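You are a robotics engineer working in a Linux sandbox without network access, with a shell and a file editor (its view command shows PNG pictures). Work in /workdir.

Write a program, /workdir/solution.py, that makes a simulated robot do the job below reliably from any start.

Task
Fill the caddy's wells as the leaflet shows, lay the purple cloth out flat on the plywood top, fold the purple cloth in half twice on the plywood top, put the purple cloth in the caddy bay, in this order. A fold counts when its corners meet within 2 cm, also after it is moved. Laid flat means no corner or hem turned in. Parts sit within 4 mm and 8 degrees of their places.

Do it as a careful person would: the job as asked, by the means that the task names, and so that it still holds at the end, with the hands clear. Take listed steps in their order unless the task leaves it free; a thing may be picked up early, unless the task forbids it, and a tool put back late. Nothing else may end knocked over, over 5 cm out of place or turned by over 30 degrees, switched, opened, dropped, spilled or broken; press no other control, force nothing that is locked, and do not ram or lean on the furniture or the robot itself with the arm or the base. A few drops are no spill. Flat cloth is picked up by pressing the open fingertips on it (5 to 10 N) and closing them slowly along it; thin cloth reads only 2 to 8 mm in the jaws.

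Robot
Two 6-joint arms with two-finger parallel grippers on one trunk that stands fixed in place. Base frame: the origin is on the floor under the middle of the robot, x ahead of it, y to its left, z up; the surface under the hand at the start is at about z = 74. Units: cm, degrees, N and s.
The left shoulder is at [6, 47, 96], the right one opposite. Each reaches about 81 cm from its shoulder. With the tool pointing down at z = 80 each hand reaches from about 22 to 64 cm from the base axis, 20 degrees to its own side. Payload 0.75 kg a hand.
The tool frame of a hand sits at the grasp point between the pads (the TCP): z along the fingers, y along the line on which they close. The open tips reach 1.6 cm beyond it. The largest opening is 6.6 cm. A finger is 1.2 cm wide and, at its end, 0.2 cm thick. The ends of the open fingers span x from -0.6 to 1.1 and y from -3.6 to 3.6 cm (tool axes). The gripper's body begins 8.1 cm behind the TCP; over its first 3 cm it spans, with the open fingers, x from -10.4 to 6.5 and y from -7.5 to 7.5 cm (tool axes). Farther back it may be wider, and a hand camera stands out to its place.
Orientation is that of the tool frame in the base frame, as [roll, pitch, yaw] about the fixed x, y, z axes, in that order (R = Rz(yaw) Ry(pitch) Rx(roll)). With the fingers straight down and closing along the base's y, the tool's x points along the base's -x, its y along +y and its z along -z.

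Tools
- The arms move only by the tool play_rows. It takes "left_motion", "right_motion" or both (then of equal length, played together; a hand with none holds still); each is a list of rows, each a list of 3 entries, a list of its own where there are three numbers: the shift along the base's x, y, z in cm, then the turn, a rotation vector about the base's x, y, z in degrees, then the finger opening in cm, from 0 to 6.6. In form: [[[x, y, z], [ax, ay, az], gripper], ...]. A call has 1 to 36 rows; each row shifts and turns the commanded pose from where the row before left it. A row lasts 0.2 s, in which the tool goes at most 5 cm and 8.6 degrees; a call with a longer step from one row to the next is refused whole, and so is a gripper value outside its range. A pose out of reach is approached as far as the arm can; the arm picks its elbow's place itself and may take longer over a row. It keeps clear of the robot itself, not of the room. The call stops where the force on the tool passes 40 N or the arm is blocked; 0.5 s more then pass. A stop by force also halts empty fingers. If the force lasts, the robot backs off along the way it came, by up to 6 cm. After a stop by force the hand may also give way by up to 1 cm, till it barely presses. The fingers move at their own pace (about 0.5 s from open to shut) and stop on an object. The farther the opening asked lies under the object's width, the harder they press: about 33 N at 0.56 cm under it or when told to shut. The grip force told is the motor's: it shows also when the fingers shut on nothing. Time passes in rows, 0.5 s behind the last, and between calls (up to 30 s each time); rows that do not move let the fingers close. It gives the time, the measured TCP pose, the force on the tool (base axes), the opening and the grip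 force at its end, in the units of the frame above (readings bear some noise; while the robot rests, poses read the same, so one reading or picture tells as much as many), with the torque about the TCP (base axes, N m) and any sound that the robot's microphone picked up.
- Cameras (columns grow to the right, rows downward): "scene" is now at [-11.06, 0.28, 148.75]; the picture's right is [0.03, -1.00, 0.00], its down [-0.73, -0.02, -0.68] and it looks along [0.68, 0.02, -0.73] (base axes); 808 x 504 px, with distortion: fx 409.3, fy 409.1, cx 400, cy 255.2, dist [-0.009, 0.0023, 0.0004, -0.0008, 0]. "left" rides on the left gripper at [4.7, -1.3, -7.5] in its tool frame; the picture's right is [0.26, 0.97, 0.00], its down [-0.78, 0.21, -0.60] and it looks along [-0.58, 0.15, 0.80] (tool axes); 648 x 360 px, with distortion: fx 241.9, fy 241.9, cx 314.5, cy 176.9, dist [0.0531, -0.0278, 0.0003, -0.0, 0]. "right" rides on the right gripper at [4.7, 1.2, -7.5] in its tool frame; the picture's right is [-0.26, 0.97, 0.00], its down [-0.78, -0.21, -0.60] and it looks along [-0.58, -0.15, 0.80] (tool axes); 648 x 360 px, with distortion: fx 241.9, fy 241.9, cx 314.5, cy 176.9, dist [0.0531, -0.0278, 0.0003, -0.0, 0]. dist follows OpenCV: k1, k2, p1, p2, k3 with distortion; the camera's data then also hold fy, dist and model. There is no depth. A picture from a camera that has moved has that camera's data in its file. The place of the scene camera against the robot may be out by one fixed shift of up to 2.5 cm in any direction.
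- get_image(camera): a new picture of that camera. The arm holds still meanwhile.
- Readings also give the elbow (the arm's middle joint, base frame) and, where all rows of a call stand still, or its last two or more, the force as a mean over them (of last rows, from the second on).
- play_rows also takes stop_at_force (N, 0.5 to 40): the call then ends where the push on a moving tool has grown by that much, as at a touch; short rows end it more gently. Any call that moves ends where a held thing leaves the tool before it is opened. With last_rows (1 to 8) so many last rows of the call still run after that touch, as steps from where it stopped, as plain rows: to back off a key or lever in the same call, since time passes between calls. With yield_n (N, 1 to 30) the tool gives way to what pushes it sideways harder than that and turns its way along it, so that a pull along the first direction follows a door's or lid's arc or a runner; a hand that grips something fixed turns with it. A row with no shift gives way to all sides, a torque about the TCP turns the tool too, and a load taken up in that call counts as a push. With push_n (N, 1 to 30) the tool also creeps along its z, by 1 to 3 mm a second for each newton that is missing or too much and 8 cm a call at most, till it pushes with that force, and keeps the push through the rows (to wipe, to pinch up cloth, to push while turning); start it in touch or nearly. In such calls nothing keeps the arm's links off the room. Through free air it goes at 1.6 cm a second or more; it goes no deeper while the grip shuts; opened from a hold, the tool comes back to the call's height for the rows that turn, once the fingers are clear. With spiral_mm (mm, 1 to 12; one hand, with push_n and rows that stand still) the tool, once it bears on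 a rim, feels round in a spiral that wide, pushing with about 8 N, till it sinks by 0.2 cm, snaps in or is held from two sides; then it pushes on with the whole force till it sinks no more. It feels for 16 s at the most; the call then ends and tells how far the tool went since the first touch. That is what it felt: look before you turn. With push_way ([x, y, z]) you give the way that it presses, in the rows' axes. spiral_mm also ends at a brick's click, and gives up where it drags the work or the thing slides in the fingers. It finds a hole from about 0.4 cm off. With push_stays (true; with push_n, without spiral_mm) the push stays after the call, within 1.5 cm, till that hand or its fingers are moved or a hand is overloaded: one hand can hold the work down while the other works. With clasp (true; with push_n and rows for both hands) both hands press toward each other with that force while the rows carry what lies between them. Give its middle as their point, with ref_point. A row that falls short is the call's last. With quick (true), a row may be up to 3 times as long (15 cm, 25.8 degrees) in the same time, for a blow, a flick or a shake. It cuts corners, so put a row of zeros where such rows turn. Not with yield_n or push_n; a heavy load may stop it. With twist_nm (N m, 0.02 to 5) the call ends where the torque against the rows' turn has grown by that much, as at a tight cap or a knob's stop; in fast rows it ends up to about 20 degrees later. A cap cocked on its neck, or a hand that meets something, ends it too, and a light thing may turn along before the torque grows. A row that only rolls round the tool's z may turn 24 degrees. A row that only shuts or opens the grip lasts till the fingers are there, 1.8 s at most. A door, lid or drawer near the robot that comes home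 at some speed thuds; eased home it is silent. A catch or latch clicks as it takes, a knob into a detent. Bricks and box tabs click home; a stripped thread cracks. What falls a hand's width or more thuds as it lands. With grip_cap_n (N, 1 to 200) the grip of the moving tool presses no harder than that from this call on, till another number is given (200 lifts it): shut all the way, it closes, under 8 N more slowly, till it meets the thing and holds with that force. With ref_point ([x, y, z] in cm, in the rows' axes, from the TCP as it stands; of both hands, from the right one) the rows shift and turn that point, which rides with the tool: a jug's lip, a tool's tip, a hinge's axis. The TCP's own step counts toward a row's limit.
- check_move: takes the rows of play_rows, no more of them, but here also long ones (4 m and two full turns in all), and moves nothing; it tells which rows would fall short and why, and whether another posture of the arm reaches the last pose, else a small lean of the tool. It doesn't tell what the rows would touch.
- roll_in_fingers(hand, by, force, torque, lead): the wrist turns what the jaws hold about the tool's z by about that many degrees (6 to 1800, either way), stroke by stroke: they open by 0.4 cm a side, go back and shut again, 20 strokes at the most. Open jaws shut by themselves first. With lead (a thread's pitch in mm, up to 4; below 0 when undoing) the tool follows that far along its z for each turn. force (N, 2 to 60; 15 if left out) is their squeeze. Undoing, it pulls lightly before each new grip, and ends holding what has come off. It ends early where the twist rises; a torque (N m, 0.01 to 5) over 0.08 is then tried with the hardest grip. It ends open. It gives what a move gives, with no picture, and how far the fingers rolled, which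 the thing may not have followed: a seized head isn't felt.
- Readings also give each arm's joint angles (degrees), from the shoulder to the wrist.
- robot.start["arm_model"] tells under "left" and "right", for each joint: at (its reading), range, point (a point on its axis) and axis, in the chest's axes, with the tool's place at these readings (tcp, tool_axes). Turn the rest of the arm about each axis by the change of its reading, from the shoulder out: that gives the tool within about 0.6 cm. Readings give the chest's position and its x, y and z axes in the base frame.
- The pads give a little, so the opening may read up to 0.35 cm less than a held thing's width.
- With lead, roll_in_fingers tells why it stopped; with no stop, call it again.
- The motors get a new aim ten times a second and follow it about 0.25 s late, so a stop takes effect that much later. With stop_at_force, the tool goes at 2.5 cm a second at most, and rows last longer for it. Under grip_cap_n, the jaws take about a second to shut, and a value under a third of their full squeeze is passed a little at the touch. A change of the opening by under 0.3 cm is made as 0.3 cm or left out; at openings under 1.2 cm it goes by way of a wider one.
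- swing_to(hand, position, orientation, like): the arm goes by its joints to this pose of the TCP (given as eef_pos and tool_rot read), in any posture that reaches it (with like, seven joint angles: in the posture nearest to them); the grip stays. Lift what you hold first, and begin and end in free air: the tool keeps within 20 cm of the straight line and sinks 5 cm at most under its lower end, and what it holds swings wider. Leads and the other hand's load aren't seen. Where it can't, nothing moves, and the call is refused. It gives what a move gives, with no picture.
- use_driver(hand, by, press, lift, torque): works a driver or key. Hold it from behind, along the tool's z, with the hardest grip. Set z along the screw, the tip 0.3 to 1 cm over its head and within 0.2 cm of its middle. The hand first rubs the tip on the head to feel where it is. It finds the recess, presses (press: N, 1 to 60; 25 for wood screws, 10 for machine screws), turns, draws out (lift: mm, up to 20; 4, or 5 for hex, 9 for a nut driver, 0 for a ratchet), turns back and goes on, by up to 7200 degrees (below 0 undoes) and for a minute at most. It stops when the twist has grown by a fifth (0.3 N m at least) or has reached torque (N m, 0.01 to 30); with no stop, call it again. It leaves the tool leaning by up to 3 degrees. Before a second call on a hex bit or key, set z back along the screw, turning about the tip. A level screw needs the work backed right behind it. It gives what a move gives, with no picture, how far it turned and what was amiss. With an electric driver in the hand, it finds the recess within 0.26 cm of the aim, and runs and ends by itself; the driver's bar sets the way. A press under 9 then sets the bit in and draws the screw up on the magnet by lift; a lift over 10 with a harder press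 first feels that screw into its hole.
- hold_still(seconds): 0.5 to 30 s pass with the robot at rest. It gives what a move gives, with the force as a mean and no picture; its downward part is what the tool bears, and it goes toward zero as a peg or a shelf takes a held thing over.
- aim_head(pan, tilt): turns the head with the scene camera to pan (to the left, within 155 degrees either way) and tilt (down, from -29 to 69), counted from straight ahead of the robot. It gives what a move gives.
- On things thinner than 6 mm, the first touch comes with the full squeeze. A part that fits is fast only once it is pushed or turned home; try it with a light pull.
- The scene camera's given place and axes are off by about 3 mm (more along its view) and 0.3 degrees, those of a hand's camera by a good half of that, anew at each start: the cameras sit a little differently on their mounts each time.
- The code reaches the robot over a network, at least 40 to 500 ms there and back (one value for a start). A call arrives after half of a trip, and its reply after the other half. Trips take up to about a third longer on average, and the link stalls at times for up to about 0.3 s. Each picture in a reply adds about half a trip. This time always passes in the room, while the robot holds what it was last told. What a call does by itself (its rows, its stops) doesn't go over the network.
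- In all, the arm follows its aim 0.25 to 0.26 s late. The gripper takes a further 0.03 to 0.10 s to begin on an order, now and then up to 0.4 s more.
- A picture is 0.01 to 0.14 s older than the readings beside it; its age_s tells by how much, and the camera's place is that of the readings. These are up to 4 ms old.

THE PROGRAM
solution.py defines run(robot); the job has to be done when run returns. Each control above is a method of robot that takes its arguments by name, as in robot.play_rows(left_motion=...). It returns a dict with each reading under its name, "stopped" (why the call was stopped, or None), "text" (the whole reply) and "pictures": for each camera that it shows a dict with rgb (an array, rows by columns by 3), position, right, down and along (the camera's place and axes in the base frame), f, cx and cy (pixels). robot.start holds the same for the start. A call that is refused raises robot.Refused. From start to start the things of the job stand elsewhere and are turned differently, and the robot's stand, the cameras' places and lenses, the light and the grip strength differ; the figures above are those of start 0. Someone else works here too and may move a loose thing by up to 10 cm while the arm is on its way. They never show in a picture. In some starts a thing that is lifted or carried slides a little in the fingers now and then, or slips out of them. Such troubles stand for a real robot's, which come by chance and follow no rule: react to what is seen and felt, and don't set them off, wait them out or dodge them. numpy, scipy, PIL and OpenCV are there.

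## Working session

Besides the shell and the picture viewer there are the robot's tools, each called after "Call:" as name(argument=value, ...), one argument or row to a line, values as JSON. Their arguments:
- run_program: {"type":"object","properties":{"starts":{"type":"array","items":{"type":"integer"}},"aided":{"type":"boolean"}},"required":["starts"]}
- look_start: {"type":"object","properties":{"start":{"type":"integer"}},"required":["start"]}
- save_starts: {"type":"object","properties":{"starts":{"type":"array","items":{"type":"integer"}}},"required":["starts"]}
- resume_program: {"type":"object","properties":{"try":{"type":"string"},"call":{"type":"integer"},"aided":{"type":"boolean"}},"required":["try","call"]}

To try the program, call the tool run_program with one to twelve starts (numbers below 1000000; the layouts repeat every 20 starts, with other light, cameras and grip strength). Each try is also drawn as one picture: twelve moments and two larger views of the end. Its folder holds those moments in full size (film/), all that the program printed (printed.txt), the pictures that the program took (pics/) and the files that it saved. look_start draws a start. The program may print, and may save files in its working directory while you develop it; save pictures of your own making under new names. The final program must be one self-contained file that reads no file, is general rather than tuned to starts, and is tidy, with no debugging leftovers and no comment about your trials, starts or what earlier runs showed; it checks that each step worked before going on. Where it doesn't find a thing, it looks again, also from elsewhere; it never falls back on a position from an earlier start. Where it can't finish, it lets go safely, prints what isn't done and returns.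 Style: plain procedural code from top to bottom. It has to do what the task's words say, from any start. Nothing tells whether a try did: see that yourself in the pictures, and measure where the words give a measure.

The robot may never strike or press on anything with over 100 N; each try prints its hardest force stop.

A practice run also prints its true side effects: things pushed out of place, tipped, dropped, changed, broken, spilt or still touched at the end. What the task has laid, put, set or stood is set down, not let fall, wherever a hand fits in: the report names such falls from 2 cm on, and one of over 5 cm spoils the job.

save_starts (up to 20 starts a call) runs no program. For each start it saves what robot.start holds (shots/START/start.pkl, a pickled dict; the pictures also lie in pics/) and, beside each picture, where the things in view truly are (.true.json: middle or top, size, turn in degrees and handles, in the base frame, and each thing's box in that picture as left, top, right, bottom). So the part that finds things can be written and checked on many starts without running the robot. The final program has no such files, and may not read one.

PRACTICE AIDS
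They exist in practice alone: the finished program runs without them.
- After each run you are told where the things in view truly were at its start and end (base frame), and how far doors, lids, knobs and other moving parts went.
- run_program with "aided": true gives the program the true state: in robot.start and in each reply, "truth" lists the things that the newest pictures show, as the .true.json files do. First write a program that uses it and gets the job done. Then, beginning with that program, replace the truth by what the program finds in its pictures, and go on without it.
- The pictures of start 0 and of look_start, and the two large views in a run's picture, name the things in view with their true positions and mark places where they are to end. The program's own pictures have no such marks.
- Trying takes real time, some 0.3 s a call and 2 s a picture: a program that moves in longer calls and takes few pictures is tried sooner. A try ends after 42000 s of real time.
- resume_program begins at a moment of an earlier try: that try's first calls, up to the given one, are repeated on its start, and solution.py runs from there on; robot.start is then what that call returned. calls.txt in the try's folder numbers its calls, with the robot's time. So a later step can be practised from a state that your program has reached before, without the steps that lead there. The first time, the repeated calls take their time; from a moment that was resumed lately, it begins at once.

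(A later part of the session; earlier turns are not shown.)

View /workdir/tmp/a.png

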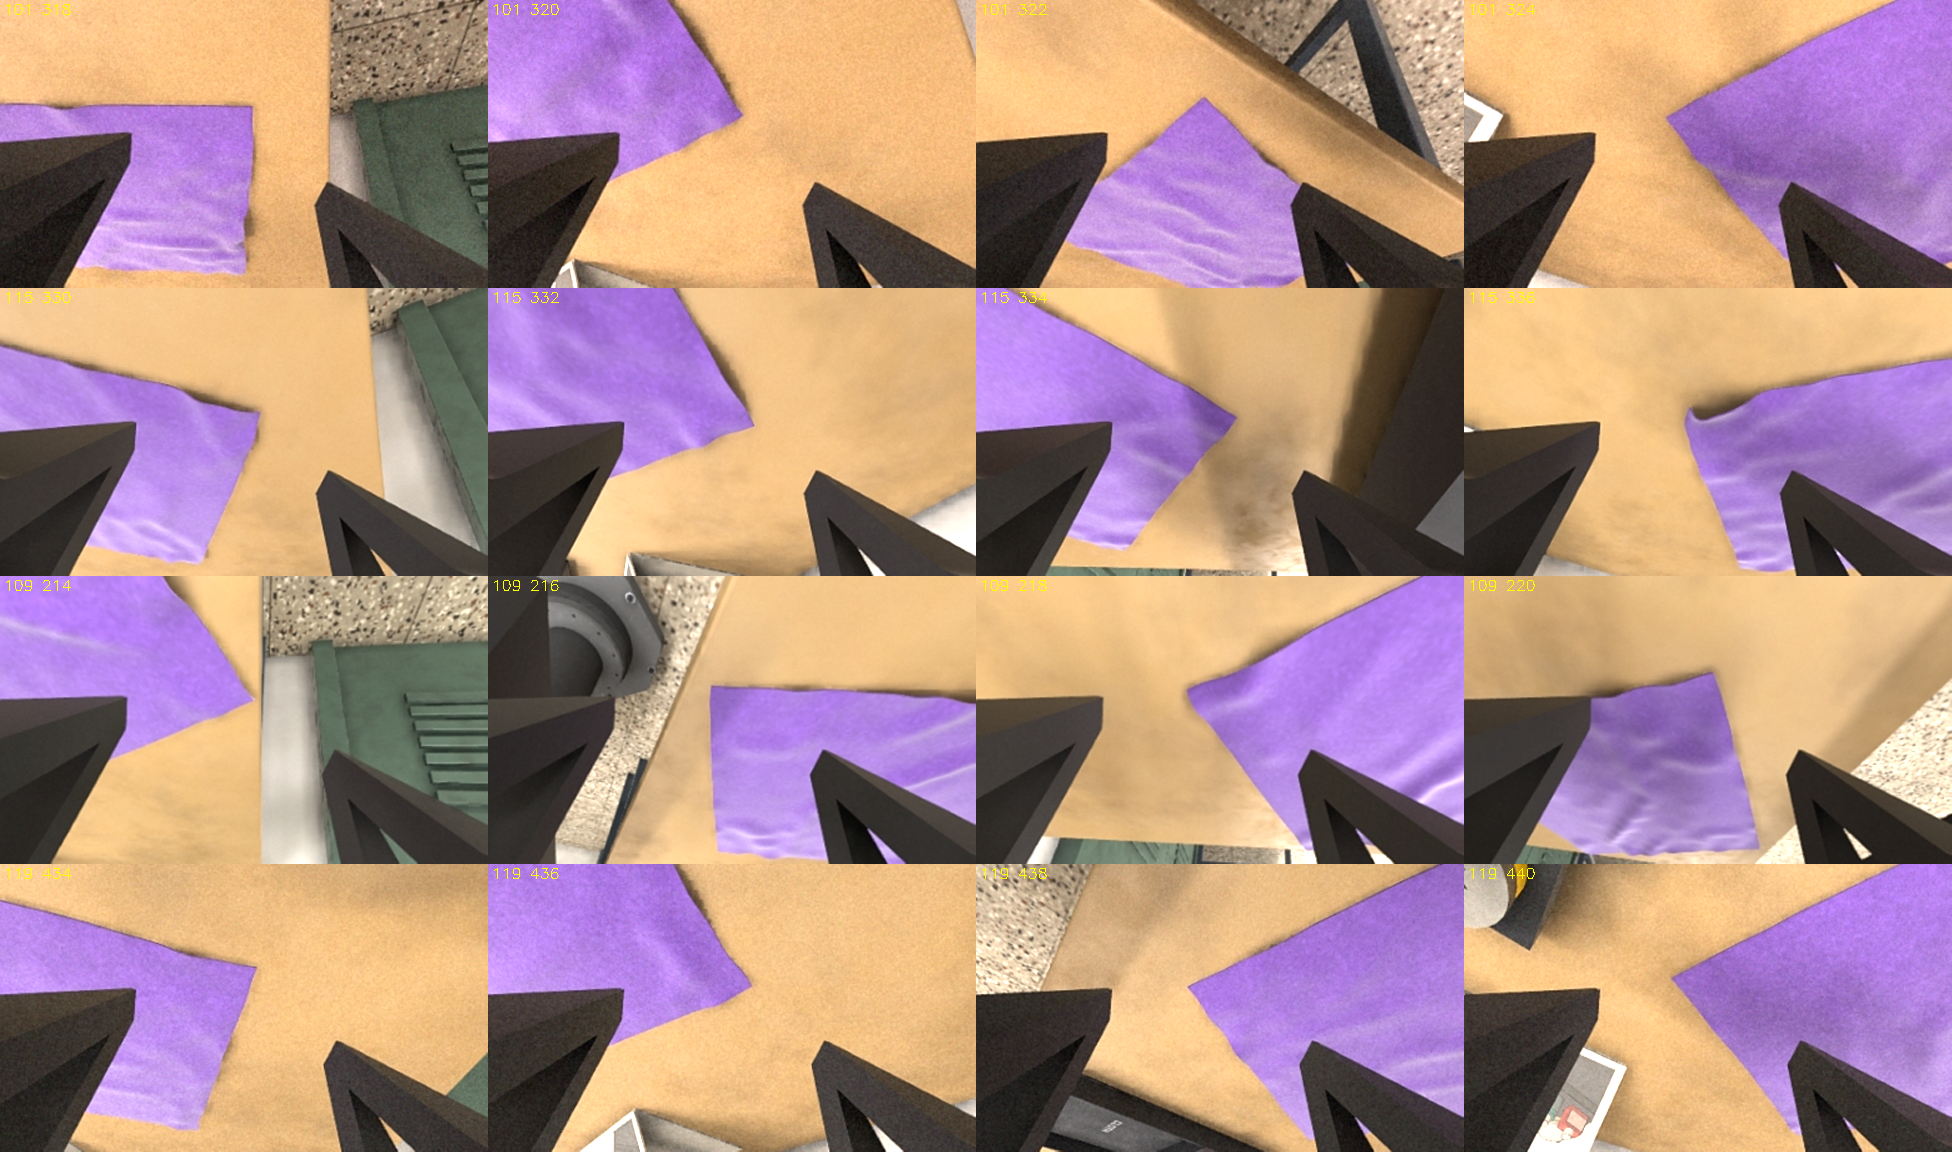

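```bash
cd /workdir && cat t71.py t75.py; python3 t71.py 041 2>&1 | cut -c1-260; for s in 101 115; do echo == $s; grep "FAULT\|gathered\|CURLING\|tuck \|] lay " runs/041_start$s/log.txt | cut -c1-170 | sed 's/np.float64//g'; done
```

```text
# per run: history of corner defects, pinches, cures
import re,ast,glob,sys,numpy as np
def arr(l): return np.array(ast.literal_eval(re.search(r'\[\[.*?\]\]',l).group(0)))
SQ=np.array([[1,1],[-1,1],[-1,-1],[1,-1]])*14.8
def defects(c):
    best=None
    for S in (SQ,SQ[::-1]):
        for drop in range(4):
            k=[i for i in range(4) if i!=drop]
            a=c[k,:2]-c[k,:2].mean(0);b=S[k]-S[k].mean(0)
            z=np.sum((a@[1,1j])*np.conj(b@[1,1j]));z/=abs(z)
            P=((S-S[k].mean(0))@[1,1j])*z+c[k,:2].mean(0)@[1,1j]
            e=np.abs(P-c[:,:2]@[1,1j])
            if best is None or e[k].sum()<best[0]: best=(e[k].sum(),e)
    return best[1]
if __name__=='__main__':
  for d in sorted(sum([glob.glob('runs/%s_start*'%r) for r in sys.argv[1:]],[])):
    try: L=open(d+'/log.txt').read().split('\n')
    except: continue
    c=None;s='';last=''
    for l in L:
        if ' SEE ' in l and '[[' in l:
            c=arr(l);last=l
        elif ' gathered ' in l and c is not None and l.count('(')==1 and 'FLAPS' not in l:
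            g=ast.literal_eval(l[l.index('[('):])[0];dd=np.linalg.norm(c[:,:2]-g[0][:2],axis=1);k=dd.argmin()
            s+=' P%s(%.1f,h%.2f)'%('ABCD'[k],dd[k],g[1])
        elif ' comb ' in l and 'FLAPS' not in l:
            p=ast.literal_eval(re.search(r'\[[^\[]*\]',l[l.index('comb'):]).group(0));k=np.linalg.norm(c[:,:2]-p,axis=1).argmin();s+=' comb%s[%.1f,%.1f]'%('ABCD'[k],defects(c)[k],c[k,2]-74.1)
        elif 'FLAPS over' in l: s+=' edge'+str(defects(c).round(1).tolist())
        elif 'GAPS flat' in l:
            c=arr(l);e=defects(c);s+='\n    FLAT t=%s '%l.split()[1]+' '.join('%s %.1f/%.1f'%('ABCD'[k],e[k],c[k,2]-74.1) for k in range(4))+'\n   '
        elif 'GAPS fold1' in l:
            g=sorted(ast.literal_eval(re.search(r'fold1 (\[.*?\])',l).group(1)));s+=' F1 %s'%g[:2]
        elif 'GAPS end' in l:
            g=ast.literal_eval(re.search(r'end (\[.*?\])',l).group(1));s+=' END %.1f'%max(g)
    print(d[5:],s)
import re,ast,glob,sys,numpy as np
from t71 import arr,defects
for d in sys.argv[1:]:
    L=open('runs/'+d+'/log.txt').read().split('\n');print('==',d);act=''
    for l in L:
        if ' SEE ' in l and '[[' in l:
            c=arr(l);sh=float(l.split('SEE')[1].split()[0])
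            e=defects(c)
            print(l.split(']')[0]+']','%-14s'%act,'%.2f'%sh,' '.join('%s %4.1f/%3.1f'%('ABCD'[k],e[k],c[k,2]-74.1) for k in range(4)),'top',l.split('top')[1].split()[0], 'open',l.split('open')[1].split()[0]);act=''
        elif ' gathered ' in l and 'FLAPS' not in l: act+='P'
        elif ' slid ' in l: act+='s'
        elif ' shoved ' in l and 'GAPS' not in l: act+='E'
        elif ' comb ' in l and 'FLAPS' not in l: act+='C'
        elif 'GAPS flat' in l: break
041_start101  PD(5.1,h0.78) PB(3.2,h0.51) PD(6.6,h0.39) PB(4.6,h0.39) PD(3.4,h0.23) edge[12.6, 1.0, 0.3, 0.8]
    FLAT t=721 A 0.1/0.0 B 1.1/0.0 C 0.1/0.0 D 0.2/0.0
    F1 [0.4, 0.7] END 2.1
041_start102  END 20.2
041_start103  PD(1.4,h0.80) PB(3.2,h1.06) PD(0.9,h0.83) PA(0.8,h0.26) PC(2.4,h0.90) PB(1.5,h0.19) PB(1.6,h0.38) PD(2.4,h0.22) edge[0.5, 4.5, 0.6, 0.1] edge[0.4, 4.7, 0.4, 0.3] edge[0.7, 4.4, 0.5, 0.6] edge[0.8, 1.7, 0.5, 0.6]
    FLAT t=1214 A 0.9/1.4 B 0.6/0.0 C 0.1/0.0 D 0.6/0.1
    F1 [1.0, 1.1] END 1.7
041_start107  PD(3.5,h0.24) PC(2.9,h0.24) PA(5.9,h0.84) PC(3.0,h0.24) PB(2.7,h0.24) PD(2.7,h0.20)
    FLAT t=881 A 0.3/0.0 B 0.3/0.2 C 0.3/0.4 D 1.0/0.0
    F1 [0.7, 2.3] END 0.8
041_start108  END 20.9
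041_start109  PD(2.6,h0.18)
    FLAT t=480 A 0.1/0.0 B 1.0/0.0 C 0.2/0.0 D 0.3/0.1
    F1 [0.7, 0.9] END 1.2
041_start111  END 19.2
041_start112  PD(1.9,h0.87) PB(2.0,h0.25)
    FLAT t=521 A 0.4/0.0 B 0.8/0.1 C 0.1/0.0 D 0.4/0.1
    F1 [28.9, 28.9] END 41.3
041_start113  PD(2.6,h0.25) PB(2.8,h0.23)
    FLAT t=644 A 0.1/0.2 B 0.2/0.0 C 0.4/0.0 D 0.1/0.3
    F1 [0.5, 0.5] END 1.0
041_start115  PD(1.7,h0.39) PB(3.8,h0.22) PD(2.5,h0.27) edge[0.4, 0.9, 0.5, 8.9]
    FLAT t=702 A 0.1/0.0 B 1.7/0.0 C 0.4/0.0 D 0.4/0.0
    F1 [0.5, 2.2] END 3.1
041_start116  PD(4.7,h0.27) PB(2.4,h0.24) edge[1.8, 3.8, 5.5, 8.3]
    FLAT t=744 A 0.2/0.0 B 0.3/0.0 C 0.4/0.0 D 0.2/0.1
    F1 [0.5, 0.6] END 0.8
041_start119  PD(1.6,h0.75) edge[6.2, 2.1, 1.0, 2.1]
    FLAT t=749 A 0.1/0.0 B 0.1/0.0 C 0.0/0.0 D 0.3/0.0
    F1 [0.4, 0.5] END 0.8
== 101
[195 364 309] gathered [([50.92, 37.81, 74.25], 0.78, [-5.0, 2.3, 10.8])]
[195 364 309] lay [1.0, 0.0] [52.0, 50.5] [41, 15, 45, 3, 2]
[204 390 358] gathered [([44.59, 45.81, 74.64], 0.51, [-1.3, 1.3, 10.8])]
[204 390 358] lay [-1.0, 0.0] [52.0, 50.5] [50, 7, 28, 21, 14]
[213 414 416] gathered [([59.38, 49.72, 74.27], 0.39, [-5.9, 0.1, 9.0])]
[213 414 416] lay [1.0, 0.0] [52.0, 50.5] [24, 15, 45, 3, 2]
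[252 525 617] gathered [([43.81, 24.81, 74.31], 0.39, [-3.2, 1.7, 9.9])]
[252 525 617] lay [1.0, 0.0] [52.0, 50.5] [44, 15, 45, 3, 2]
[261 550 675] gathered [([46.32, 46.4, 74.25], 0.23, [-9.2, 0.0, 10.3])]
[261 550 675] lay [-1.0, 0.0] [52.0, 50.5] [51, 7, 28, 21, 14]
[296 645 823] tuck 77.86 [57.71, 47.68] 4.37 goal [53.5, 60.75]
[302 659 842] tuck 110.73 [50.18, 58.02] 6.38 goal [53.5, 60.75]
[324 705 898] FAULT None [(121.0), (31.0), (211.0), (301.0)]
[330 721 936] FAULT None [(134.0), (44.0), (224.0), (314.0)]
[338 749 1028] gathered [([46.93, 33.32, 74.22], 0.2, [-6.4, 1.8, 12.4]), ([47.12, 7.63, 74.77], 0.66, [-5.3, -5.6, 12.4])]
[338 749 1028] FLAPS gathered 1 left tip [46.9, 33.3, 74.2] hold 0.2 A[-13.0, 1.5, 0.0] B[12.8, 1.0, 0.0] top 75.9
[338 749 1028] FLAPS gathered 1 right tip [47.1, 7.6, 74.8] hold 0.66 C[12.9, -2.8, 0.0] D[-12.9, -2.6, 0.0] top 75.9
== 115
[206 354 296] gathered [([45.15, 22.62, 74.58], 0.39, [1.3, -2.0, 10.2])]
[206 354 296] lay [-1.0, 0.0] [47.0, 45.0] [43, 9, 42, 15, 8]
[216 381 351] gathered [([56.48, 42.4, 74.67], 0.22, [-8.0, 0.6, 9.3])]
[216 381 351] lay [1.0, 0.0] [47.0, 45.0] [34, 12, 49, 14, 4]
[225 412 421] gathered [([36.72, 42.21, 74.67], 0.27, [-4.0, 1.4, 9.6])]
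[225 412 421] lay [-1.0, 0.0] [47.0, 45.0] [42, 9, 42, 15, 8]
[284 565 646] tuck -51.74 [49.49, 23.22] 4.13 goal [45.0, 55.13]
[290 579 662] tuck -47.64 [58.39, 27.01] 4.41 goal [45.0, 55.13]
[296 595 684] tuck -8.96 [66.61, 21.82] 4.33 goal [45.0, 55.13]
[302 612 703] tuck 24.27 [57.74, 20.44] 3.38 goal [45.0, 55.13]
[308 626 723] tuck 63.85 [48.81, 50.27] 4.09 goal [45.0, 55.13]
[314 640 740] tuck 90.11 [47.56, 54.87] 5.14 goal [45.0, 55.13]
[336 685 794] FAULT None [(96.0), (6.0), (186.0), (276.0)]
[342 702 815] FAULT None [(133.0), (43.0), (223.0), (313.0)]
[350 729 862] gathered [([39.84, 27.86, 74.52], 0.24, [-2.3, 1.5, 13.7]), ([38.44, 1.31, 74.36], 0.22, [-2.6, -3.1, 13.3])]
[350 729 862] FLAPS gathered 1 left tip [39.8, 27.9, 74.5] hold 0.24 A[12.9, 1.2, 0.0] D[-13.1, 0.9, 0.0] top 75.8
[350 729 862] FLAPS gathered 1 right tip [38.4, 1.3, 74.4] hold 0.22 B[11.9, -1.6, 0.0] C[-13.1, -1.8, 0.0] top 75.8
```

```bash
cd /workdir && ls && wc -l src/*.py && cat src/ORDER
```

```text
__pycache__
capt.py
cv.py
dev0.py
devlib.py
exp_c1.py
exp_c2.py
exp_c3.py
exp_c4.py
exp_c5.py
exp_cal.py
exp_common.py
exp_common2.py
exp_common3.py
exp_common4.py
exp_common5.py
exp_d1.py
exp_f1.py
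exp_f2.py
exp_f3.py
exp_f4.py
exp_f5.py
exp_f6.py
exp_f7.py
exp_f8.py
exp_fine.py
exp_g1.py
exp_g2.py
exp_i1.py
exp_k1.py
exp_k2.py
exp_k3.py
exp_k4.py
exp_k5.py
exp_k6.py
exp_k7.py
exp_m1.py
exp_p1.py
exp_q0.py
exp_q1.py
exp_q2.py
exp_q3.py
exp_scoop.py
fake.py
fake2.py
fake3.py
fake4.py
fake5.py
final.py
fv.py
jobat.py
jobs.py
kv.py
lib0.py
mk.sh
mkfinal.py
mkres.py
mont.py
pics
pm.py
pp.py
pv.py
runlib.py
runs
rv.py
sc.py
shots
sm.py
solution.py
src
start0
t1.py
t10.py
t11.py
t12.py
t13.py
t14.py
t15.py
t16.py
t17.py
t18.py
t19.py
t2.py
t20.py
t21.py
t22.py
t23.py
t24.py
t25.py
t26.py
t27.py
t28.py
t29.py
t3.py
t30.py
t31.py
t32.py
t33.py
t34.py
t35.py
t36.py
t37.py
t38.py
t39.py
t4.py
t40.py
t41.py
t42.py
t43.py
t44.py
t45.py
t46.py
t47.py
t48.py
t49.py
t5.py
t50.py
t51.py
t52.py
t53.py
t54.py
t55.py
t56.py
t57.py
t58.py
t6.py
t60.py
t61.py
t62.py
t63.py
t64.py
t7.py
t70.py
t71.py
t72.py
t73.py
t74.py
t75.py
t76.py
t8.py
t80.py
t81.py
t82.py
t83.py
t84.py
t85.py
t9.py
tcal.py
tmp
tv.py
txt.py
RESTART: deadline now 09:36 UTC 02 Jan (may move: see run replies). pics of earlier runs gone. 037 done
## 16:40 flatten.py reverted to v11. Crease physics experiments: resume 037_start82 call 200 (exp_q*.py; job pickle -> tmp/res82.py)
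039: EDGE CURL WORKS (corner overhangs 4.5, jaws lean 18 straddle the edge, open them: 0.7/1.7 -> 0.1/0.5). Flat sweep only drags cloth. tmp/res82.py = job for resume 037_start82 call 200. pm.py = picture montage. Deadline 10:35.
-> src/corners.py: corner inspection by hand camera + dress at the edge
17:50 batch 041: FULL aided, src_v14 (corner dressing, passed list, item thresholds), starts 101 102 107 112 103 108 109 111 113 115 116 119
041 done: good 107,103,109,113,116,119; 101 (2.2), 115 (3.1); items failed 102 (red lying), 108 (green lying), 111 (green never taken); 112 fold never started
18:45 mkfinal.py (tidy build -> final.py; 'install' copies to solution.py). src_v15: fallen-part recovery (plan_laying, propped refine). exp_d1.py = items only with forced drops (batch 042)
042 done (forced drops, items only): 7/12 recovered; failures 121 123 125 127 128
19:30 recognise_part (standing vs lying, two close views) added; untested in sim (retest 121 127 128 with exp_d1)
   190 src/base.py
   159 src/caddy.py
    76 src/calib.py
   139 src/camera.py
   140 src/clothsee.py
    47 src/colours.py
   146 src/dev.py
   374 src/fill.py
   386 src/flatten.py
    97 src/fold.py
   140 src/grasp.py
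   127 src/items.py
    73 src/main.py
   283 src/motion.py
   239 src/packet.py
   216 src/partsee.py
   151 src/room.py
   160 src/touch.py
  3143 total
base camera colours caddy items room partsee motion calib grasp fill clothsee touch flatten fold packet main
```

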